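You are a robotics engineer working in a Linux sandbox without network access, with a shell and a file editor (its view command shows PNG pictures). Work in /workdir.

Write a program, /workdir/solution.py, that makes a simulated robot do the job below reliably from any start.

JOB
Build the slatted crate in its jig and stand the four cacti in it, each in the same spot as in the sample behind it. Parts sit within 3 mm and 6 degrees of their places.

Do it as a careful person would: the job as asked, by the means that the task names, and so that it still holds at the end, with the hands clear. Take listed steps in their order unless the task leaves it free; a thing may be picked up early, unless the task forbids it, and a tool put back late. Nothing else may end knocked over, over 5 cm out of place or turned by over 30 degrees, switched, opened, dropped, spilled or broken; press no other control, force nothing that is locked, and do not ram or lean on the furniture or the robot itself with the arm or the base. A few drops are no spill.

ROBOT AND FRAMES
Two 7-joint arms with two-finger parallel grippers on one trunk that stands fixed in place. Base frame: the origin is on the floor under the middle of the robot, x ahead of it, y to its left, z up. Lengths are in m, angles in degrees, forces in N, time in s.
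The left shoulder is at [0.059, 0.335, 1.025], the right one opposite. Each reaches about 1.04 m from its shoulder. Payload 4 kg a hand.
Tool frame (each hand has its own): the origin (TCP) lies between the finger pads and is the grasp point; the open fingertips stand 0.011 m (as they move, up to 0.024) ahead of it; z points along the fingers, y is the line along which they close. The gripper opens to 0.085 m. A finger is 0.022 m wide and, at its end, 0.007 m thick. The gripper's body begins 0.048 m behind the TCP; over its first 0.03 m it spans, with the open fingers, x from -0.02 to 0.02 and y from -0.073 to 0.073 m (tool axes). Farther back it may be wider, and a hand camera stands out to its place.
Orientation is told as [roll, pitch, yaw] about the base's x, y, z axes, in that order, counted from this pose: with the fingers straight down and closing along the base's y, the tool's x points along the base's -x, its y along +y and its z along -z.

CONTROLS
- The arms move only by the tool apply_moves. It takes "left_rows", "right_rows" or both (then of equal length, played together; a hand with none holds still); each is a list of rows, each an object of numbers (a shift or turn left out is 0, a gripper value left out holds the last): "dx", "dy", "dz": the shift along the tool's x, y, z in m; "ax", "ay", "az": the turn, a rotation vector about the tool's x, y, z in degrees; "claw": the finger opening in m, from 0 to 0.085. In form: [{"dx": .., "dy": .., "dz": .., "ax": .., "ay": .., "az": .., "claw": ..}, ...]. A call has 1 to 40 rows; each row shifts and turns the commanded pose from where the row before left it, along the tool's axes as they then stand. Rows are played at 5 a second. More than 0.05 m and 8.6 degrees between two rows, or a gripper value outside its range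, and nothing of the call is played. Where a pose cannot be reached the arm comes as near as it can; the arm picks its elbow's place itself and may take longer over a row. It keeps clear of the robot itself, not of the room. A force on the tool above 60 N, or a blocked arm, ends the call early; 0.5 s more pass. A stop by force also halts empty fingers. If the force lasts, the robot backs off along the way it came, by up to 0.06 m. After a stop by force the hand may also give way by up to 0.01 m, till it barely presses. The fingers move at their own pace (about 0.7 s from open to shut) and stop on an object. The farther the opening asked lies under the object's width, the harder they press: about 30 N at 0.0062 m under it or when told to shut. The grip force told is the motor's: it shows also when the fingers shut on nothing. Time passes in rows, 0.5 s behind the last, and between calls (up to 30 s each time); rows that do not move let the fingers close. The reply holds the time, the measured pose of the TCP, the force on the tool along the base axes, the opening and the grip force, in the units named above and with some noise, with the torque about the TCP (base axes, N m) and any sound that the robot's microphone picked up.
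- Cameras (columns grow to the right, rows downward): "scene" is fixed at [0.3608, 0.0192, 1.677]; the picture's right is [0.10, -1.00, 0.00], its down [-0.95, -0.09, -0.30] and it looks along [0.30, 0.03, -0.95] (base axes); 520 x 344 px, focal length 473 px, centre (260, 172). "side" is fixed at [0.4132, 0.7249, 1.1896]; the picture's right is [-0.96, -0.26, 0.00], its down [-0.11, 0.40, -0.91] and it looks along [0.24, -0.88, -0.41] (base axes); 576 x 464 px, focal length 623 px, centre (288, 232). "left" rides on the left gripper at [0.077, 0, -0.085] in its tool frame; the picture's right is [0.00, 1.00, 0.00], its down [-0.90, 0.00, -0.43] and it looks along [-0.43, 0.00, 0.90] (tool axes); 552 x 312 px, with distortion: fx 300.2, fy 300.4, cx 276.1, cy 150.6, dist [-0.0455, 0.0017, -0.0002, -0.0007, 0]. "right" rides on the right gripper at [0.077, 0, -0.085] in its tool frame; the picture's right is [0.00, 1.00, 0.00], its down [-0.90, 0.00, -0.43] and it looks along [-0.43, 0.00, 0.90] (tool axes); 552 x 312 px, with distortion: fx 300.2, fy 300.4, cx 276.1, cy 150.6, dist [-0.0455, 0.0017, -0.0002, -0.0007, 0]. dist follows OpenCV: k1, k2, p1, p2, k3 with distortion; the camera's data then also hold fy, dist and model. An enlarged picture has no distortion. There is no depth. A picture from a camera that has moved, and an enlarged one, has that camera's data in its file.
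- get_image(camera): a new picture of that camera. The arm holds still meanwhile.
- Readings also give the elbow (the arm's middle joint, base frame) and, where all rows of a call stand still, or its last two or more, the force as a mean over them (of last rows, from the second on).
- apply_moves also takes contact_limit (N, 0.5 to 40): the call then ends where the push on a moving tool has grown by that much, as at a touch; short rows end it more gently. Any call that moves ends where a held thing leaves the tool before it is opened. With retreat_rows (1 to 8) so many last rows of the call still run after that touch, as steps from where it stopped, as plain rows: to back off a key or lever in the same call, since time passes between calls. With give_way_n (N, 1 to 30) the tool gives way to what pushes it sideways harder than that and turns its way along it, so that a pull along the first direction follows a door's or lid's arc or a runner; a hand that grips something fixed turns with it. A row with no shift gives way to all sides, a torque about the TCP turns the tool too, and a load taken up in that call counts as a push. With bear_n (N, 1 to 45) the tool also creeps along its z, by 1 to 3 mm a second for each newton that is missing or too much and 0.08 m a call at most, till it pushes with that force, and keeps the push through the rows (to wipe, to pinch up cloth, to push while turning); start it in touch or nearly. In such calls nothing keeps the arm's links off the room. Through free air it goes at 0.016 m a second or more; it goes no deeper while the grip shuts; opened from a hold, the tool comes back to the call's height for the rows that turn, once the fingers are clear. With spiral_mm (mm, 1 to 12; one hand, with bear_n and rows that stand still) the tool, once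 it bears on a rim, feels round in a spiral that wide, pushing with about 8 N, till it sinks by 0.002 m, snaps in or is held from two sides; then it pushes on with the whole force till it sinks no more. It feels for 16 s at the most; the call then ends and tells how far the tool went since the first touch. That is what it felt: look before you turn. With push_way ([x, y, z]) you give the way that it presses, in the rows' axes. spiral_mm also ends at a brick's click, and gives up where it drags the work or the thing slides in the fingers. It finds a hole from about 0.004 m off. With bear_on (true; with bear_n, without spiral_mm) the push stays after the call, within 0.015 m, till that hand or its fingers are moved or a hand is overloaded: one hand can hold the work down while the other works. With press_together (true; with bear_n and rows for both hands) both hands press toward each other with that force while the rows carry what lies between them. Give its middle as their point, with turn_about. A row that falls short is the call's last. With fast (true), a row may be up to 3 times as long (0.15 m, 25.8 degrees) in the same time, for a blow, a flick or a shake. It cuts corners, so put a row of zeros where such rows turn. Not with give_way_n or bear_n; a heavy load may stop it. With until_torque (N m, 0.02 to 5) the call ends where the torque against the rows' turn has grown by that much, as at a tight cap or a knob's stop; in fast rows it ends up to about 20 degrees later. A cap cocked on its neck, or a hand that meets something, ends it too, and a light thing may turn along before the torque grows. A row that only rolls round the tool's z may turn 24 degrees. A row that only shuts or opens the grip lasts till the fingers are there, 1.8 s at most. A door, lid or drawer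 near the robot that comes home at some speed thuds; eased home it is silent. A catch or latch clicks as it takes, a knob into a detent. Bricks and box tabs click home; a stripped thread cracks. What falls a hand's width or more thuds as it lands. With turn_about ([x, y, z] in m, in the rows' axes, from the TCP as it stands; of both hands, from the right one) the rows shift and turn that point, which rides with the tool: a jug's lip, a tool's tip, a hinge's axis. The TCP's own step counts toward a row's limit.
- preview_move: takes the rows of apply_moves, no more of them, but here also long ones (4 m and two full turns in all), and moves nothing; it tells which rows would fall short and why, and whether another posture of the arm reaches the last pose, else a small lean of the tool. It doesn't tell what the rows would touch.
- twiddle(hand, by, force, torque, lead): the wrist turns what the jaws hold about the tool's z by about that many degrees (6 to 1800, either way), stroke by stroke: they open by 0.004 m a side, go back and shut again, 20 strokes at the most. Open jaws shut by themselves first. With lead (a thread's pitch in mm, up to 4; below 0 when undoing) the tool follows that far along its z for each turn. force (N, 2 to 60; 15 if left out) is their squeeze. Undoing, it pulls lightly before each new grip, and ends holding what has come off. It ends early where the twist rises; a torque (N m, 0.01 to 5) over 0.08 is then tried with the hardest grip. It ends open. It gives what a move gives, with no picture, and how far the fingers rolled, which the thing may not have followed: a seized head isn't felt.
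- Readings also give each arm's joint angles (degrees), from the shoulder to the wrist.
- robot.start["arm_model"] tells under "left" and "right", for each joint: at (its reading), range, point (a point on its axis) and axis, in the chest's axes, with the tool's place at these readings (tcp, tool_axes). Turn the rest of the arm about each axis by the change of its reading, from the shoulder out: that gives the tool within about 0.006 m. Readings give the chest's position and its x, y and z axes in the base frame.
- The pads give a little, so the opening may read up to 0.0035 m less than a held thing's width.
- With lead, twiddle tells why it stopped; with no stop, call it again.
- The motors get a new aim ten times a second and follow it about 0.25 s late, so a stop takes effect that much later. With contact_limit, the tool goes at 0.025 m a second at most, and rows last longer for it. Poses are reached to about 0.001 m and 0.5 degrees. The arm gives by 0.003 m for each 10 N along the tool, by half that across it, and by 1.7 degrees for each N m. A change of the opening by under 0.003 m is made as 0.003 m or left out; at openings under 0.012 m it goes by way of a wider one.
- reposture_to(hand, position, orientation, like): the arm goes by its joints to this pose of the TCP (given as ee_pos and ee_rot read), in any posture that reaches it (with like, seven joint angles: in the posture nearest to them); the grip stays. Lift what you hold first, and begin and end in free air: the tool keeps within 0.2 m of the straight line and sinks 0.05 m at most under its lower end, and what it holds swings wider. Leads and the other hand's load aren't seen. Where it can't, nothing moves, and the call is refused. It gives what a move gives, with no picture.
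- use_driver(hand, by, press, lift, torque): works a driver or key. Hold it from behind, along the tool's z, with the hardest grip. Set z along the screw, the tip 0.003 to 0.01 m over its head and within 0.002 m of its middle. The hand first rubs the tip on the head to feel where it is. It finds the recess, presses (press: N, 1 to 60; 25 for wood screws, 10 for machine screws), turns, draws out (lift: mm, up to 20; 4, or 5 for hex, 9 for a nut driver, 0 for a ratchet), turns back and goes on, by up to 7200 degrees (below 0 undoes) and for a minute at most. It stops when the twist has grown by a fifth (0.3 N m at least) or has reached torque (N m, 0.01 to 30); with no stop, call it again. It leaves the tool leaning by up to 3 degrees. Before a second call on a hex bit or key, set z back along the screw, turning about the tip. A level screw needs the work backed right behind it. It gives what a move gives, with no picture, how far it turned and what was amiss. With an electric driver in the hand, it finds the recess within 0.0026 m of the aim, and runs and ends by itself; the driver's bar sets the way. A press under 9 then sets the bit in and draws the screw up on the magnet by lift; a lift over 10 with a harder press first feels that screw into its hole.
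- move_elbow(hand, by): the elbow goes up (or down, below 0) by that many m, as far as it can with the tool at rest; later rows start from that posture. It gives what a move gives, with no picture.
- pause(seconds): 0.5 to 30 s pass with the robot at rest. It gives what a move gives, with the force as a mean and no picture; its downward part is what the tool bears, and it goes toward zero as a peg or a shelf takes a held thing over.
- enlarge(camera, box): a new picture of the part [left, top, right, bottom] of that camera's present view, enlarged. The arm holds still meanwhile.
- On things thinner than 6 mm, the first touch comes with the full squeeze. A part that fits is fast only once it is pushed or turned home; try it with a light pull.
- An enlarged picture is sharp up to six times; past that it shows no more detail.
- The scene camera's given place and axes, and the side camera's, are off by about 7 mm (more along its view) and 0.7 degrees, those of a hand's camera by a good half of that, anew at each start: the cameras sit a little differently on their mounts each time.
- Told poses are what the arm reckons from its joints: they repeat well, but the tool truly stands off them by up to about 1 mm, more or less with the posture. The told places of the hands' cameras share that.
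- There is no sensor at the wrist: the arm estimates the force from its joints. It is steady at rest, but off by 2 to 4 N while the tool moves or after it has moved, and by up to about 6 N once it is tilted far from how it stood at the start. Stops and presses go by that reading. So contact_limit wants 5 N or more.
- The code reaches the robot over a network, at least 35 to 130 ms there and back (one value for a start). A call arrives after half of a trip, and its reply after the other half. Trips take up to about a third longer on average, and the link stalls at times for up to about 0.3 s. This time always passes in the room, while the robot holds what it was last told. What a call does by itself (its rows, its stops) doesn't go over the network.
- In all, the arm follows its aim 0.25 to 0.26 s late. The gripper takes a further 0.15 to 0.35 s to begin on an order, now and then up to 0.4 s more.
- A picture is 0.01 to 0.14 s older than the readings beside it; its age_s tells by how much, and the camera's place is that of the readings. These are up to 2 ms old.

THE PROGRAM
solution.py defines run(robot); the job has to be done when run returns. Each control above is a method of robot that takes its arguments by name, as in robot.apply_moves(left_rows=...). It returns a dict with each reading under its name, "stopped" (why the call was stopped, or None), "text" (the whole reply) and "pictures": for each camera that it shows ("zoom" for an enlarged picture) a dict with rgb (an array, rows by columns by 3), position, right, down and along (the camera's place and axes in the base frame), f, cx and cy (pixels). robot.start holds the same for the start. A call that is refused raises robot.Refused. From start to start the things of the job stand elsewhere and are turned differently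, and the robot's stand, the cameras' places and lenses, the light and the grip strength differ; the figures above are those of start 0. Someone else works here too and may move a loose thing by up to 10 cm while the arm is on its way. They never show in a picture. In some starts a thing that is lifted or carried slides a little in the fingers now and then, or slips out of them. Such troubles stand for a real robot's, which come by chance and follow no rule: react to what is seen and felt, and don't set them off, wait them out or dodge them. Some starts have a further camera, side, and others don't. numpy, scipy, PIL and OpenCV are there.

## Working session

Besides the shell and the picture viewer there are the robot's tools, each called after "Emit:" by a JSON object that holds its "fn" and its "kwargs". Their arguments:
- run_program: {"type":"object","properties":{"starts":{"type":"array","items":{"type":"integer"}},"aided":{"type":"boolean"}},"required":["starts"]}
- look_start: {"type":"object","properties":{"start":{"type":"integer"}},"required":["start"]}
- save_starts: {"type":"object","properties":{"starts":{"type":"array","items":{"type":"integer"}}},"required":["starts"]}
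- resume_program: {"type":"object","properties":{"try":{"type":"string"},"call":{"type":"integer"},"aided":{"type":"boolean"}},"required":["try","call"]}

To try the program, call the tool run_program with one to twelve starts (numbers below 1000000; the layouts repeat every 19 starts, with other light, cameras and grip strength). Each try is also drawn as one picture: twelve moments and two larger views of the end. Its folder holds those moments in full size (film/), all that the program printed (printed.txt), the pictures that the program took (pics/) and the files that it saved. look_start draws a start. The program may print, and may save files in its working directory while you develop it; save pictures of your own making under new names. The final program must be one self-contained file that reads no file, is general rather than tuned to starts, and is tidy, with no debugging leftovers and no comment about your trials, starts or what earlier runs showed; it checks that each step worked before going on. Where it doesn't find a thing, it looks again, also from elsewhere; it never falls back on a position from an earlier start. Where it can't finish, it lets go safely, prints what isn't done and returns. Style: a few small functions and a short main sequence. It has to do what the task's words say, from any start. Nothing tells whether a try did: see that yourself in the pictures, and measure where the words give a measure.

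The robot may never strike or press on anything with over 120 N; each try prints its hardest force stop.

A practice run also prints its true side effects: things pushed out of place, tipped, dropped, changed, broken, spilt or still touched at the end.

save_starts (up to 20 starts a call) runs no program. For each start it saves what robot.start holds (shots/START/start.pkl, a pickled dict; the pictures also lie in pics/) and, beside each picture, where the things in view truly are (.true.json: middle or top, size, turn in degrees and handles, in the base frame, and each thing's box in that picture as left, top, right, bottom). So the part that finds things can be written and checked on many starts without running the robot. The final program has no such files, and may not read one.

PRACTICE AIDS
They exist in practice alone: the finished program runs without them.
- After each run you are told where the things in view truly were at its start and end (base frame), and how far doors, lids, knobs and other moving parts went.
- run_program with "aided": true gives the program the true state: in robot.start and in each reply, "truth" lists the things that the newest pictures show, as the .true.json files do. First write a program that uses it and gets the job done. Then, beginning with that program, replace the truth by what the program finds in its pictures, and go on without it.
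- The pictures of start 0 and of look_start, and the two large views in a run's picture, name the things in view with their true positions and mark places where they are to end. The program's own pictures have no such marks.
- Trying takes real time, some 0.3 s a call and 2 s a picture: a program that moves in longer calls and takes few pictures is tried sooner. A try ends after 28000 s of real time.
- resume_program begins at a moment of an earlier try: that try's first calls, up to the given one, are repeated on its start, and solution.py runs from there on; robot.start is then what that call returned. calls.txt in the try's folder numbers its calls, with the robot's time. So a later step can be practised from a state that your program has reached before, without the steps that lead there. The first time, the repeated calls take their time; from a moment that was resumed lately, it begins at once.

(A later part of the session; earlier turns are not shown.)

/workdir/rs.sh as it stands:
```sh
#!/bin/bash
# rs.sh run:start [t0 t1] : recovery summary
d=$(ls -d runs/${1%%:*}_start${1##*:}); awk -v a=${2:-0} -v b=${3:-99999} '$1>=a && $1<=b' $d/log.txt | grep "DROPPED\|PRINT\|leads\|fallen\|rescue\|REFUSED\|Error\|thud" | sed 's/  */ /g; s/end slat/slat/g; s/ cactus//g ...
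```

```bash
cd /workdir && ./rs.sh 055:59 | head -150
```

```text
 817 PRINT slat: it slipped out of the fingers
 948 PRINT slat: the fingers did not get hold of it
 975 leads X0 [('d slat', [0.661, -0.116, 0.734], 75)]
 1000 fallen fallen X1 slat [661 -114 735] mid [660 -114 737] tilt 98 true [661 -116 734] tilt 75 0.94
 1023 rescue right w 19 [634 -128 728 0 12 -152] meet [590 -120 925 -49 0 -175] [617 -119 927 -48 11 5] 1.2s
 1064 #658 apply l [620 183 998] F [0.2, 0.5, -2] w 24 g 0 stopped in row 2 (right hand): the held thing left the tool; the commanded pose is now the 
 1064 PRINT slat: the hands cannot be brought together
 1065 PRINT slat: it slipped out of the fingers
 1083 rescue right w 19 [634 -128 727 0 12 -152] meet [590 -120 925 -49 0 -175] [617 -119 927 -48 11 5] 2.6s
 1098 PRINT slat: it is not where it was seen
 1125 leads X2 [('d slat', [0.646, -0.199, 0.731], 90)]
 1152 fallen fallen X3 slat [647 -197 731] mid [645 -197 734] tilt 87 true [646 -199 731] tilt 90 0.90
 1176 rescue right w 19 [673 -188 729 0 -12 -162] meet [643 -122 928 -45 3 173] [617 -119 927 41 19 169] 1.2s
 1205 PRINT slat: the fingers did not get hold of it
 1232 leads X4 [('d slat', [0.646, -0.198, 0.731], 90)]
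 1258 fallen fallen X5 slat [646 -196 732 ] mid [644 -196 734] tilt 87 true [646 -198 731] tilt 90 0.90
 1282 rescue right w 19 [672 -186 729 0 -12 -160] meet [643 -122 928 -45 3 173] [617 -119 927 41 19 169] 1.2s
 1307 PRINT slat: it slipped out of the fingers
 1326 rescue right w 19 [675 -186 727 0 -12 -160] meet [643 -122 928 -45 3 173] [617 -119 927 42 18 170] 1.3s
 1358 #839 apply r [600 -360 955] F [0.6, 1.5, -0] w 4 g 0 stopped in row 10 (right hand): the held thing left the tool; the commanded pose is now the
 1358 PRINT slat: it slipped out of the fingers
 1375 rescue right w 19 [676 -189 726 0 -12 -161] meet [644 -122 928 -45 3 173] [617 -119 927 42 18 170] 1.5s
 1390 PRINT slat: it is not where it was seen
 1417 leads X6 [('d slat', [0.622, -0.51, 0.001], 90)]
 1444 fallen fallen X7 slat [824 70 764] mid [822 71 761] tilt 88 true [679 68 757] tilt 0 0.46
 1482 fallen fallen X8 slat [908 169 814] mid [907 168 812] tilt 65 true [740 231 744] tilt 0 0.41
 1515 fallen fallen X9 slat [698 -225 729] mid [696 -224 727] tilt 5 true [679 -47 757] tilt 0 0.45
 1548 fallen fallen X10 slat [653 12 832 ] mid [650 29 851] tilt 30 true [679 68 776] tilt 0 0.36
 1585 fallen fallen X11 slat [780 10 825] mid [794 12 834] tilt 16 true [679 68 776] tilt 0 0.43
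 1621 fallen fallen X12 slat [672 40 797] mid [710 24 823] tilt 0 true [679 68 776] tilt 0 0.70
 1658 PRINT slat: it is not where it was seen
 1682 leads X13 [('d slat', [0.622, -0.51, 0.001], 90)]
 1710 fallen fallen X14 slat [958 69 770] mid [974 52 763] tilt 74 true [740 231 744] tilt 0 0.40
 1746 fallen fallen X15 slat [798 -218 735] mid [800 -219 738] tilt 57 true [679 -47 757] tilt 0 0.26
 1780 fallen fallen X16 slat [968 156 722] mid [986 122 764] tilt 64 true [740 231 744] tilt 0 0.17
 1818 fallen fallen X17 slat [773 21 812] mid [795 18 795] tilt 6 true [679 68 776] tilt 0 0.51
 1854 fallen fallen X18 slat [672 39 792] mid [692 19 812] tilt 69 true [679 68 776] tilt 0 0.48
 1891 fallen fallen X19 slat [664 46 816] mid [699 9 839] tilt 0 true [679 -47 776] tilt 0 0.60
 1927 PRINT slat: it is not where it was seen
 1951 leads X20 [('d slat', [0.622, -0.51, 0.001], 90)]
 1980 fallen fallen X21 slat [964 152 728] mid [963 153 727] tilt 108 true [740 231 744] tilt 0 0.11
 2019 fallen fallen X22 slat [964 73 764] mid [974 90 756] tilt 100 true [740 231 744] tilt 0 0.38
 2056 fallen fallen X23 slat [796 43 808] mid [825 45 803] tilt 120 true [679 68 776] tilt 0 0.42
 2093 fallen fallen X24 slat [768 12 818] mid [791 13 802] tilt 13 true [679 68 776] tilt 0 0.57
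 2093 PRINT Stopped, as the slat could not be put in its place Not done: slat, slat, barrel, column, cluster, saguaro.
```

```bash
cd /workdir && wc -l src/* && cat src/e_job.py
```

```text
  487 src/a_base.py
  117 src/b_vision.py
  226 src/c_parts.py
  176 src/d_survey.py
  627 src/e_job.py
    7 src/t_reach.py
   31 src/t_survey.py
  158 src/z_debug.py
 1829 total


# ---------------------------------------------------------------- planning

SILL = block((SILL_EDGE, -500, 900), (SILL_EDGE + 30, 500, 920), 20, 5)
SAMPLE_BULK = np.r_[block((-48, -62, -29), (48, 62, 53), 14, 5), block((-20, -30, 66), (20, 30, 79), 14, 6)]
ASIDES = [frame(yaw=137.5 * n) @ frame(0.42 * n ** 0.5) @ frame(yaw=-137.5 * n) for n in range(36)]
LANDING = 9
Plan = namedtuple("Plan", "cost hand grip goal")


def clearance(poses, opening, spheres):
    """The least gap between a hand in these poses and the spheres."""
    boxes = hand_boxes(opening)
    middles, halves, least = boxes.mean(axis=1), (boxes[:, 1] - boxes[:, 0]) / 2, 80.0
    for pose in poses:
        local = shifted(inv(pose), spheres)
        local = local[norm(local[:, :2], axis=1) < 180]
        gaps = norm(np.maximum(np.abs(local[:, None, :3] - middles) - halves, 0), axis=2) - local[:, 3:]
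        over_table = (carry(pose, middles)[:, 2] - halves @ np.abs(pose[2, :3])).min() - TABLE
        least = min(gaps.min(initial=least), over_table)
    return least


def way(hand, pose, rise):
    """Poses along a hand's way up from a pose: first straight up, then to the travelling height."""
    low = hand.over(pose, rise)
    high = hand.aloft(low, OVER_ALL + 50)
    return [pose, hand.over(pose, rise / 2), low, frame(*(high - low)[:3, 3] / 2) @ low, high]


def effort(hand, pose, upright, rise, opening, spheres):
    """A cost for coming down to a pose, the last of the way without leaning; infinite if there is no room."""
    cost = max(hand.strain(pose), hand.strain(raised(pose, upright)))
    gap = clearance(way(hand, pose, rise), opening, spheres) if cost < np.inf else 0
    return cost + max(10 - gap, 0) / 2 if gap > 2.5 else np.inf


def best_plan(hands, part, grips, goals, spheres, handed=False):
    """The easiest way to take a part and bring it to one of the goals (pairs of pose and cost), if any."""
    best, starts = Plan(np.inf, None, None, None), []
    for hand, grip in itertools.product(hands, grips):
        taking = 0 if handed else effort(hand, part.pose @ grip.pose, 10, part.rise, grip.wide, spheres)
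        starts.append((taking + grip.cost, hand, grip))
    for start, hand, grip in sorted(starts, key=lambda entry: entry[0]):
        for goal, cost in goals:
            swing = abs(hand.turn_of(goal @ grip.pose)[2] - hand.turn_of(part.pose @ grip.pose)[2])
            cost += start + swing / 180 * (0.5 + abs(angles(grip.pose)[1]) / 15)
            if cost < best.cost:
                cost += effort(hand, goal @ grip.pose, part.entry, part.entry, grip.loose, spheres)
                best = Plan(cost, hand, grip, goal) if cost < best.cost else best
    return best if best.hand else None


def meeting(giver, hold, grip, place):
    """The easiest pose for a part to pass from a hold of one hand to a grip of the other, and its cost."""
    a, b = hold.pose[:3, 2], grip.pose[:3, 2]
    y, z = giver.side * (a - b) / norm(a - b), (a + b) / norm(a + b)
    fork = frame(*grip.pose[:3, 3])
    fork[:3, :3] = np.column_stack([np.cross(y, z), y, z])
    poses = [frame(*place, 0, pitch, yaw) @ inv(fork) for pitch in (-10, -25, 5, 20) for yaw in (0, -25, 25)]
    costs = [giver.strain(pose @ hold.pose) + giver.other.strain(pose @ grip.pose) for pose in poses]
    return poses[np.argmin(costs)], min(costs) + abs(a @ b) * 3


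def passing_grips(giver, part, hold, place):
    """The grips by which the other hand can take a part out of a hold."""
    body = shifted(raised(hold.pose, 2 * TABLE), hand_bulk(hold.wide, 7))
    for grip in part.grips:
        grip = grip._replace(wide=grip.width + 22)
        if -0.56 < hold.pose[:3, 2] @ grip.pose[:3, 2] < 0.45:
            gap = clearance([raised(grip.pose, 2 * TABLE + by) for by in (0, 25, 60)], grip.wide, body)
            if gap > 5:
                yield grip._replace(cost=grip.cost + max(15 - gap, 0) + meeting(giver, hold, grip, place)[1])


def best_holds(hands, part, spheres):
    """The hands and holds that can pick up a fallen part, the easiest first."""
    holds = []
    for hand, hold in itertools.product(hands, part.fallen_grips()):
        pose = raised(part.pose @ hold.pose, LANDING)
        if clearance([pose], hold.wide, part.spheres()) > 0.5:
            holds.append((hold.cost + effort(hand, pose, 10, 30, hold.wide, spheres), hand, hold))
    return [(hand, hold) for cost, hand, hold in sorted(holds, key=lambda entry: entry[0]) if cost < np.inf]


# ---------------------------------------------------------------- the work

class Job:
    """What is known of the table, and the steps that the hands take on it."""

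    def __init__(self, robot):
        self.hands = left, right = Hand(robot, "left"), Hand(robot, "right")
        left.other, right.other = right, left
        self.crate, self.sample = frame(), None
        self.parts, self.fixtures = [], []
        self.views, self.first_views, self.before = [], [], []

    @property
    def sides(self):
        return self.parts[:2]

    def overlook(self, x, y, points=None):
        """Pictures from both hands, held high on either side of a place on the table."""
        share, y = np.clip((x - 640) / 220, -0.7, 1.2), np.clip(y, -260, 260)
        leftward = y + 160 > self.hands[0].pose[1, 3]
        for hand in self.hands[::1 if leftward else -1]:
            target = (640 + 220 * share, y + 160 * hand.side, 750)
            hand.travel(hand.aiming(target, 470 + 50 * share, 0, 4 - 18 * share), opening=AJAR)
        return [self.picture(hand, points) for hand in self.hands]

    def picture(self, hand, points):
        """A picture in which the battens and the walls built so far count as screens."""
        view = hand.look(points)
        view.hide(self.crate, BATTEN_BOXES)
        for part in self.parts:
            if part.flat and part.done:
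                view.hide(part.pose, part.boxes)
        return view

    def close_up(self, spot, reach):
        """Pictures of a spot from either side and from above."""
        points, hand = spot + ring(reach, reach, 0), self.hands[int(spot[1] < 0)]
        views = self.overlook(*spot[:2], points)
        hand.other.rest()
        hand.travel(hand.aiming(spot, 340, 180, 30))
        views.append(self.picture(hand, points))
        for view in views:
            view.hide(self.sample, WALL_BOXES)
        return views

    def find_crate(self):
        """Find the jig, and set the cameras right by the floor that lies in it."""
        for x, y in ((660, -50), (760, 50), (560, 0)):
            jig, score = find_fixture(self.overlook(x, y), JIG_LOOK, [])
            if score > 0.5:
                floors = [calibrate(hand, raised(jig, 18)) for hand in self.hands]
                self.hands[1].rest()
                return frames(np.mean([values_of(floor) for floor in floors], axis=0))
        raise Stuck("the jig was not found")

    def find_rack(self, name, pattern, pieces, slots, bulk):
        """The poses of the parts that stand in a rack."""
        pieces = np.concatenate([moved(slot, pieces) for slot in slots])
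        for x, y in ((660, -50), (760, -150), (760, 100), (560, 0)):
            rack, likeness = find_fixture(self.overlook(x, self.crate[1, 3] + y), pattern, [self.crate])
            views = self.overlook(*rack[:2, 3], carry(rack, pieces[:, 0]))
            rack, score = locate(views, wooden(pieces), rack, (14, 14, 0, 0, 0, 8))
            if likeness + score > 0.85:
                self.fixtures.append(shifted(rack, bulk))
                return [rack @ slot for slot in slots]
        raise Stuck(f"the {name} were not found")

    def read_sample(self):
        """Find the sample; gives a cactus for each hole, to be stood and turned as there."""
        scores = [dict.fromkeys(KINDS, 0.0) for _ in HOLES]
        for aside in (0, -70, 70, -130):
            rough = find_sample(self.overlook(880, self.crate[1, 3] + aside), self.crate)
            views = self.overlook(rough[0, 3], rough[1, 3] + aside, carry(rough, TOP_EDGES[:, 0]))
            self.sample, score = locate(views, wooden(TOP_EDGES), rough, (14, 14, 3, 0, 0, 8))
            if score < 0.35:
                continue
            fits = [{name: fit_cactus(views, kind, (self.sample @ hole)[:3, 3], 3) for name, kind in KINDS.items()}
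                    for hole in HOLES]
            for row, fit in zip(scores, fits):
                row.update({name: row[name] + fit[name][1] for name in KINDS})
            order, lead = best_order(scores)
            if lead > 0.25:
                turns = [angles(inv(self.sample) @ fit[name][0])[2] for name, fit in zip(order, fits)]
                return [Cactus(name, hole @ frame(yaw=turn)) for name, hole, turn in zip(order, HOLES, turns)]
        raise Stuck("the sample cannot be read")

    def survey(self):
        """Find the crate's floor, read the sample and find every part."""
        for hand in self.hands:
            hand.rest()
        self.crate = self.find_crate()
        self.fixtures = [shifted(self.crate, JIG_BULK)]
        slats = self.find_rack("end slats", SLAT_RACK_LOOK, SLAT_EDGES, SLAT_SLOTS, SLAT_RACK_BULK)
        sides = self.find_rack("sides", SIDE_RACK_LOOK, SIDE_EDGES, SIDE_SLOTS, SIDE_RACK_BULK)
        self.parts = [Side("side", *poses) for poses in zip(sides, SIDE_SEATS)]
        self.parts += [Slat("end slat", *poses) for poses in zip(slats, SLAT_SEATS)]
        self.parts += sorted(self.read_sample(), key=lambda cactus: cactus.kind.stems[:, 2].max())
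        self.find_cacti()
        self.first_views = self.views

    def loose_cacti(self):
        return [part for part in self.parts if isinstance(part, Cactus) and not part.done]

    def twins(self, part):
        return [other for other in self.parts if other is not part and other.name == part.name]

    def glance(self):
        return self.overlook(640, self.crate[1, 3] - 50)

    def scan(self):
        """Take pictures of the whole table."""
        far = self.overlook(860, self.crate[1, 3] - 50)
        self.views = self.glance() + far

    def spots(self, step, *boxes):
        """Spots all over the table, but for some crates."""
        spots = table_spots(step)
        for box in boxes:
            spots = spots[(np.abs(carry(inv(box), spots)[:, :2]) > [58, 72]).any(axis=1)]
        return spots

    def find_cacti(self):
        """Look over the whole table for the cacti that are not yet in the crate, standing or fallen."""
        self.scan()
        missing = self.loose_cacti()
        for spot in likely_spots(self.views, self.spots(3, self.sample, self.crate), len(missing) + 4):
            if missing:
                views = self.overlook(*spot[:2], spot + lattice([-8, 8], [-8, 8], [0, 95]))
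                fits = [(*fit_cactus(views, cactus.kind, spot, 10), cactus) for cactus in missing]
                pose, score, cactus = max(fits, key=lambda fit: fit[1])
                if score > 0.47:
                    cactus.pose = pose
                    missing.remove(cactus)
        for cactus in missing:
            self.find_fallen(cactus)

    def leads(self, part):
        """Rough poses for a part, where things have changed: since the survey, and at the crate of late."""
        spots = self.spots(4, self.sample)
        aside = np.abs(carry(inv(self.crate), spots))
        outside, near = (aside[:, :2] > [58, 72]).any(axis=1) & (aside[:, 1] < 345), aside.max(axis=1) < 100
        for earlier, chosen in ((self.first_views, outside), (self.before, near)):
            places = (spots[chosen, None] + axis(*range(2, 90, 6))).reshape(-1, 3)
            poses = likely_poses(list(map(View.since, self.views, earlier)) or self.views, part, places, 80)
            for _ in range(3):
                yield from poses[:1]
                poses = [pose for pose in poses if norm(part.centre(pose) - part.centre(poses[0])) > 25]

    def find_fallen(self, part):
        """Look for a part that has fallen, with less trust in a place where it was missed; True if it is found."""
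        reach, best = norm(shifted(inv(part.middle), part.bulk)[:, :3], axis=1).max() + 10, (None, 0.4)
        for guess in self.leads(part):
            pose, score = fit_fallen(self.close_up(part.centre(guess), reach), part, guess)
            for places, doubt in (([twin.pose for twin in self.twins(part)], 1), (part.misses, 0.15)):
                score -= doubt * any(norm(part.centre(pose) - part.centre(place)) < 8 for place in places)
            best = max(best, (pose, score), key=lambda fit: fit[1])
            if score > 0.55:
                break
        if best[0] is not None:
            part.pose = part.resting(best[0])
        return best[0] is not None

    def search(self, part):
        """Look for a lost part; a wooden one that has not fallen anywhere is next looked for in its rack."""
        part.misses += [part.pose] * (part.pose is not None)
        if isinstance(part, Cactus):
            return self.find_cacti()
        self.scan()
        if not self.find_fallen(part):
            part.pose = part.slot

    def obstacles(self, without):
        others = [part.spheres() for part in self.parts if part.pose is not None and part not in without]
        return np.concatenate([SILL, shifted(self.sample, SAMPLE_BULK)] + others)

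    def seats(self, part):
        return [(self.crate @ part.seat @ frame(yaw=turn), 0.5 * (turn != 0)) for turn in part.turns]

    def parking(self, part):
        """Goals where a part can stand aside: across the battens, in its rack, or on bare table before the jig."""
        if isinstance(part, Side):
            return [(self.crate @ frame(x, 0, 68, yaw=angles(part.seat)[2] + turn), abs(x) / 20 + turn / 60)
                    for x in (0, -14, 20) for turn in (0, 180)]
        if isinstance(part, Slat):
            return [(part.slot @ frame(yaw=turn), 0.0) for turn in part.turns]
        spots = carry(self.crate, lattice(np.arange(-165, -104, 15), np.arange(-280, 61, 10), [-18]))
        gaps = norm(spots[:, None, :2] - self.obstacles([])[:, :2], axis=2).min(axis=1)
        bare = evidence(self.views, BARE_LOOK, spots) > 0.6
        scores = np.minimum(gaps, 90) * bare - 0.02 * norm(spots - self.crate[:3, 3], axis=1)
        return [(frame(*spots[scores.argmax()], yaw=turn), 0.0) for turn in part.turns if scores.max() > 30]

    def clear_the_way(self, part):
        """Stand aside a cactus that is in the way, or the part itself to take it anew; or take a twin first."""
        cacti = [cactus for cactus in self.loose_cacti() if cactus.pose is not None]
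        plans = (best_plan(self.hands, part, part.grips, goals, self.obstacles([part] + cacti))
                 for goals in (self.seats(part), self.parking(part)))
        for wish in filter(None, plans):
            poses = way(wish.hand, part.pose @ wish.grip.pose, part.rise) + [wish.goal @ wish.grip.pose]
< truncated lines 294-338 >
...over(hand, part, hold, 40)
            if self.look_over(hand, part) < 4:
                self.pinch(hand, part, hold, 40)
                self.lift(hand, part, hold, 40)
                if plan.hand is not hand:
                    self.hand_over(hand, part, plan.grip, meeting(hand, hold, plan.grip, place)[0])
                return plan
        raise Lost(part, "it cannot be made out clearly")

    def hand_over(self, giver, part, grip, pose):
        """Pass the held part to the other hand, at that pose."""
        taker, lying = giver.other, part.pose
        for hand, goal, opening in ((giver, pose @ inv(part.held), None), (taker, pose @ grip.pose, grip.wide)):
            start = hand.over(goal, 70 * (hand is taker))
            if not (hand.travel(hand.hanging(start), opening=opening) and hand.move(start, 20)):
                raise Stuck("the hands cannot be brought together")
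        part.pose = giver.pose @ part.held
        try:
            self.pinch(taker, part, grip, 70)
            giver.grip(part.grip.loose)
            taker.load, part.grip, part.held = part, grip, inv(grip.pose)
            giver.move(giver.aim @ frame(z=60), 8)
        finally:
            part.pose = lying
            for hand in (giver, taker) if taker.load else (taker, giver):
                hand.move(hand.hanging(hand.aim), 20)

    def hover(self, hand, part, grip, rise):
        hand.other.rest()
        hand.go(hand.over(part.pose @ grip.pose, rise), opening=grip.wide)
        if abs(hand.opening - grip.wide) > 3:
            hand.grip(grip.wide)

    def look_over(self, hand, part):
        """Correct a part's pose from the hand above it; gives how far off it was."""
        view = hand.look(part.spheres()[:, :3], 20)
        if part.tilt < 10:
            pose, score = part.standing(view, part.pose, part.slack)
        else:
            pivot = frame(*part.centre(part.pose))
            pose, _ = locate([view], part.shape, part.pose, (10, 10, 0, 0, 0, 6), pivot)
            pose, score = locate([view], part.shape, pose, (2, 2, 2, 2, 2, 1), pivot)
            pose = part.resting(pose)
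        if score < 0.4:
            raise Lost(part, "it is not where it was seen")
        (shift, turn), part.pose = mismatch(pose @ part.middle, part.pose @ part.middle), pose
        if part.flat and mismatch(pose, part.slot)[0] < 4:
            part.slot = pose
        return max(shift, turn / 3)

    def pinch(self, hand, part, grip, rise):
        """Come down by touch and shut the fingers on a part; if they catch on something else, a little higher."""
        goal = part.pose @ grip.pose
        hand.move(hand.over(goal, rise), 5)
        free = hand.feel(goal, 4, 8)
        if free or hand.pose[2, 3] - goal[2, 3] < LANDING * grip.fallen:
            for higher in (0 if free else tuck(grip.wide) - tuck(grip.width), 2):
                if higher:
                    hand.move(raised(hand.aim, higher))
                hand.grip(max(grip.width - SQUEEZE, 0))
                if hand.holds(grip):
                    return
                hand.grip(grip.wide)
        hand.move(hand.over(goal, rise), 8)
        raise Lost(part, "the fingers did not get hold of it")

    def lift(self, hand, part, grip, rise):
        hand.load, part.grip = part, grip
        part.held = part.squared(inv(hand.pose) @ part.pose)
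        hand.move(hand.over(hand.aim, 10), 2.5)
        hand.move(hand.over(part.pose @ grip.pose, rise), 5)

    def ferry(self, hand, part, pose):
        """Carry the held part to a pose, passing over everything on the table."""
        hanging = hand.pose[2, 3] - part.lowest(hand.pose @ part.held)
        hand.go(hand.over(pose @ inv(part.held), 0), OVER_ALL + hanging)

    def let_go(self, hand, part, pose, rise):
        hand.grip(part.grip.loose)
        part.pose = pose
        hand.move(hand.over(hand.aim, rise), 8)

    def stand(self, hand, part, goal):
        """Set the held part down by touch alone."""
        self.ferry(hand, part, raised(goal, part.rise))
        hand.feel(raised(goal, -3) @ inv(part.held), 3, 6)
        self.let_go(hand, part, goal, part.rise)

    def watch(self, hand, spheres):
        """Bring the other hand's camera to where it sees a thing at this hand's fingers from the side."""
        watcher, body, points = hand.other, hand.spheres(), carry(inv(hand.pose), spheres[:, :3])
        target = spheres[:, :3].mean(axis=0) + [0, 0, 20]

        def cost(pose):
            unseen = struck(hand_boxes(hand.opening), (inv(hand.pose) @ pose @ watcher.camera)[:3, 3], points, 1).mean()
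            cramped, sideways = max(75 - clearance([pose], AJAR, body), 0), abs(pose[:3, 0] @ hand.pose[:3, 1])
            barred, far = max(15 - clearance(watcher.course(pose)[::3], AJAR, body), 0), norm(pose[:3, 3] - target)
            return watcher.strain(pose) / 4 + cramped / 10 + barred / 5 + 4 * unseen + far / 200 - 2 * sideways

        poses = [min((watcher.aiming(target, distance, yaw * watcher.side, -32) for distance in (340, 390, 450)),
                     key=cost) for yaw in (-20, 0, 20, 245, 270, 295, 320)]
        for pose in sorted(poses, key=cost)[:3]:
            if mismatch(watcher.pose, pose)[0] > 30:
                watcher.travel(pose, opening=AJAR)
            if mismatch(watcher.pose, pose)[0] < 60:
                return
            watcher.rest()
        raise Stuck("the other hand cannot get a view of it")

    def sight(self, hand, spheres, walls=True):
        """A picture of a part in the crate, set right by floor and walls, and how far off those seemed to stand."""
        view = hand.look(np.r_[spheres[:, :3], carry(self.crate, lattice([-48, 48], [-62, 62], [0, 59]))], 10)
        bodies = [spheres] + [part.spheres() for part in self.parts if part.done]
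        marks = FLOOR_EDGES[view.clear_of(bodies, carry(self.crate, FLOOR_EDGES[:, 0]))]
        if walls and all(side.done for side in self.sides):
            marks = np.r_[marks, WALL_EDGES[view.clear_of([spheres], carry(self.crate, WALL_EDGES[:, 0]))]]
        offset = locate([view], wooden(marks), self.crate, (4, 4, 0.1, 0.1, 0.1, 1.5))[0] @ inv(self.crate)
        view.pose = inv(offset) @ view.pose
        view.screens += [(inv(self.crate) @ view.pose, WALL_BOXES)] * walls
        return view, offset

    def measure(self, hand, part):
        """See from both hands how the part lies in one; gives how far the crate seems to stand off from it."""
        spheres = shifted(hand.pose @ part.held, part.bulk)
        self.watch(hand, spheres)
        (own, offset), (other, _) = self.sight(hand, spheres), self.sight(hand.other, spheres)
        holder = inv(offset) @ hand.pose
        pivot = frame(*carry(holder, [(0, 0, 10)])[0], yaw=angles(holder)[2])
        pose, score = fit_held([own, other], part, holder @ part.squared(part.held), pivot)
        if score < 0.25:
            raise Stuck("it cannot be seen in the hand")
        part.held = inv(holder) @ pose
        return offset

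    def dip(self, hand, part, seat):
        """Dip a slat into its grooves and look again: one that catches turns in the fingers, too lightly to be felt."""
        before, free = part.held, hand.feel(raised(seat, part.entry - 14), 3, 7)
        hand.move(raised(seat, part.entry), 4)
        self.measure(hand, part)
        return free and part.apart(before, part.held) < 4

    def lower(self, hand, part, seats):
        """Lower the hand by touch toward each in turn of some poses that may seat its part; True once one does."""
        for seat in seats:
            hand.move(raised(seat, part.clear), 4)
            if isinstance(part, Slat) and not self.dip(hand, part, seat):
                break
            hand.feel(raised(seat, 3), 4, 7)
            if hand.pose[2, 3] - seat[2, 3] < part.leeway + 1.8:
                hand.feel(raised(seat, -6), 1.5, 7)
            if hand.pose[2, 3] - seat[2, 3] < part.leeway:
                return True
            if hand.pose[2, 3] - seat[2, 3] < part.clear - 6:
                hand.move(raised(hand.aim, 8), 2)
                break
        hand.move(raised(seat, part.entry), 4)
        return False

    def ease_home(self, hand, side):
        """Ease a held side inward and down, as its lowest slat can land on the jig's corner stops."""
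        inward, start = frame(*-1.5 * (self.crate @ side.seat)[:3, 1]), hand.aim
        hand.move(inward @ raised(start, 1), 1)
        hand.feel(inward @ raised(start, -5), 1.5, 7)
        hand.move(inv(inward) @ hand.aim)

    def insert(self, hand, part, goal):
        """Line the held part up by sight and lower it into its seat, a little more aside at each new try."""
        self.ferry(hand, part, raised(goal, part.entry))
        part.pose, asides = goal, itertools.cycle(ASIDES)
        for _ in range(16):
            before = part.held
            offset = self.measure(hand, part)
            if isinstance(part, Cactus):
                goal = goal @ frame(yaw=angles(inv(before) @ part.held)[2])
            seat = offset @ goal @ inv(part.held)
            if hand.stretch(seat) > REACH or clearance([seat], part.grip.loose, self.obstacles([part])) < 0.5:
                raise Stuck("it has turned too far in the fingers")
            if part.apart(before, part.held) >= 4:
                hand.travel(raised(seat, part.entry), hand.pose[2, 3])
            elif self.lower(hand, part, (next(asides) @ seat for _ in range(part.pokes))):
                if isinstance(part, Side):
                    self.ease_home(hand, part)
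                return self.let_go(hand, part, goal, part.entry)
        raise Stuck("it will not go in")

    def judge(self, views, part):
        """Settle from some views whether a part sits in its seat."""
        pose, score = locate(views, part.model, part.pose, part.settle, part.pose @ part.foot)
        off = inv(self.crate @ part.seat @ part.foot) @ pose @ part.foot
        part.done = score > 0.3 and norm(off[:3, 3] / part.tolerance) < 1 and off[2, 2] > np.cos(np.radians(6))
        if score <= 0.3:
            raise Lost(part, "it cannot be seen in its seat")
        part.pose = pose

    def lean(self, views, side):
        upright = self.crate @ side.seat
        pose, _ = locate(views, side.model, upright, (1, 0.5, 0.5, 7, 0, 0.5), upright @ side.foot)
        return abs(angles(inv(upright) @ pose)[0])

    def true_up(self, views):
        """Stand upright any side that is seen to lean."""
        for side in self.sides * 3:
            with contextlib.suppress(Stuck):
                if side.done and self.lean(views, side) > 1.4 and self.straighten(side):
                    views = [self.sight(hand, side.spheres(), walls=False)[0] for hand in self.hands]

    def inspect(self, hand, part):
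        """See from both hands whether a part has stayed in its seat, and whether the sides are still upright."""
        views = [self.sight(camera, part.spheres(), walls=not part.flat)[0] for camera in (hand, hand.other)]
        self.judge(views, part)
        if part.flat:
            self.true_up(views)

    def oversee(self, spheres, walls=True):
        """Pictures of something in the crate, from both hands held high."""
        self.overlook(*self.crate[:2, 3])
        return [self.sight(hand, spheres, walls)[0] for hand in self.hands]

    def review(self):
        """Look at the finished crate from both sides, for a cactus that a later one has put out of place."""
        cacti = [part for part in self.parts if isinstance(part, Cactus)]
        views = self.oversee(np.concatenate([cactus.spheres() for cactus in cacti]))
        for cactus in cacti:
            with contextlib.suppress(Lost):
                self.judge(views, cactus)

    def straighten(self, side):
        """Stand a side upright by shutting the fingers on it where it belongs; False if no hand can get at it."""
        side.pose = upright = self.crate @ side.seat
        grips = [grip._replace(wide=24) for grip in side.grips]
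        plan = best_plan(self.hands, side, grips, [(upright, 0.0)], self.obstacles([side]))
        if plan:
            self.hover(plan.hand, side, plan.grip, side.rise)
            side.pose, side.grip = self.sight(plan.hand, side.spheres(), walls=False)[1] @ upright, plan.grip
            self.pinch(plan.hand, side, plan.grip, side.rise)
            self.ease_home(plan.hand, side)
            self.let_go(plan.hand, side, upright, side.rise)
            self.watch(plan.hand, side.spheres())
        return plan is not None

    def put_back(self):
        """Set down whatever is held: as it lay, or where it can stand. A wooden part levels itself as it lands."""
        for hand in self.hands:
            part = hand.load
            if part:
                if part.flat and not part.grip.fallen:
                    part.held = inv(part.grip.pose)
                goals = [(part.pose, 0.0)] if part.grip.fallen else self.parking(part) or self.seats(part)
                goal, _ = min(goals, key=lambda goal: goal[1] + hand.strain(goal[0] @ inv(part.held)))
                self.stand(hand, part, goal)

    def go_at(self, part):
        """The next thing to do toward seating a part."""
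        if part.pose is None:
            raise Lost(part, "it has not been found")
        plan = self.fetch(part, self.seats(part)) if part.tilt < 55 else None
        if plan is None and part.tilt > 20:
            plan = self.rescue(part)
        if plan is None:
            self.clear_the_way(part)
        elif plan.grip.fallen:
            self.stand(plan.hand, part, plan.goal)
        else:
            self.insert(plan.hand, part, plan.goal)
            self.inspect(plan.hand, part)

    def install(self, part):
        """Go at a part until it is seen to sit in its place."""
        self.before = self.glance()
        for attempt in range(12):
            try:
                self.put_back()
                if attempt and isinstance(part, Slat):
                    self.true_up(self.oversee(self.sides[0].spheres(), walls=False))
                self.go_at(part)
            except Stuck as reason:
                print(f"{part.name}: {reason}")
                if isinstance(reason, Lost):
                    self.search(reason.part)
            if part.done:
                return
        raise Stuck(f"the {part.name} could not be put in its place")


def run(robot):
    job = Job(robot)
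    try:
        job.survey()
        for part in job.parts:
            job.install(part)
        job.review()
        for cactus in job.loose_cacti():
            job.install(cactus)
    except (Stuck, robot.Refused) as reason:
        left = ", ".join(part.name for part in job.parts if not part.done) or "the whole job"
        print(f"Stopped, as {reason}. Not done: {left}.")
    for step in (job.put_back, *(hand.rest for hand in job.hands)):
        with contextlib.suppress(Stuck, robot.Refused):
            step()
```

```bash
cd /workdir && sed -n 285,345p src/e_job.py
```

```text
            gaps = {cactus: clearance(poses, wish.grip.wide, cactus.spheres()) for cactus in cacti} | {part: 3}
            for cactus in sorted(cacti, key=gaps.get):
                plan = self.fetch(cactus, self.parking(cactus)) if gaps[cactus] <= 3 else None
                if plan:
                    return self.stand(plan.hand, cactus, plan.goal)
        spares = [twin for twin in self.twins(part) if not twin.done and not twin.misses]
        if not spares or len(part.misses) < 2:
            raise Lost(part, "there is no room to take it")
        return part.swap(spares[-1])

    def fetch(self, part, goals):
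        """Take a part in a way that suits one of the goals; gives the plan, or None if there is no such way."""
        for _ in range(6):
            plan = best_plan(self.hands, part, part.grips, goals, self.obstacles([part]))
            if plan is None:
                return None
            self.hover(plan.hand, part, plan.grip, part.rise)
            if self.look_over(plan.hand, part) < 8:
                self.pinch(plan.hand, part, plan.grip, part.rise)
                self.lift(plan.hand, part, plan.grip, part.rise)
                return plan
        raise Lost(part, "it cannot be made out clearly")

    def best_rescue(self, part, place):
        """A hand and hold for a fallen part, with a plan to stand it up or for the other hand to seat it; or None."""
        spheres, parking = self.obstacles([part]), self.parking(part)
        for hand, hold in best_holds(self.hands, part, np.concatenate([spheres] + self.fixtures))[:50]:
            if hold.pose[2, 2] > 0.6:
                plan = best_plan([hand], part, [hold], parking, spheres, handed=True)
            else:
                grips = passing_grips(hand, part, hold, place)
                plan = best_plan([hand.other], part, grips, self.seats(part), spheres, handed=True)
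            if plan:
                return hand, hold, plan
        return None

    def rescue(self, part):
        """Pick up a fallen part, and pass it on if it lay flat; gives the plan from there, or None if there is none."""
        place = carry(self.crate, [(-60, -130, 180)])[0]
        for _ in range(4):
            rescue = self.best_rescue(part, place)
            if rescue is None:
                return None
            hand, hold, plan = rescue
            self.hover(hand, part, hold, 40)
            if self.look_over(hand, part) < 4:
                self.pinch(hand, part, hold, 40)
                self.lift(hand, part, hold, 40)
                if plan.hand is not hand:
                    self.hand_over(hand, part, plan.grip, meeting(hand, hold, plan.grip, place)[0])
                return plan
        raise Lost(part, "it cannot be made out clearly")

    def hand_over(self, giver, part, grip, pose):
        """Pass the held part to the other hand, at that pose."""
        taker, lying = giver.other, part.pose
        for hand, goal, opening in ((giver, pose @ inv(part.held), None), (taker, pose @ grip.pose, grip.wide)):
            start = hand.over(goal, 70 * (hand is taker))
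            if not (hand.travel(hand.hanging(start), opening=opening) and hand.move(start, 20)):
                raise Stuck("the hands cannot be brought together")
        part.pose = giver.pose @ part.held
```

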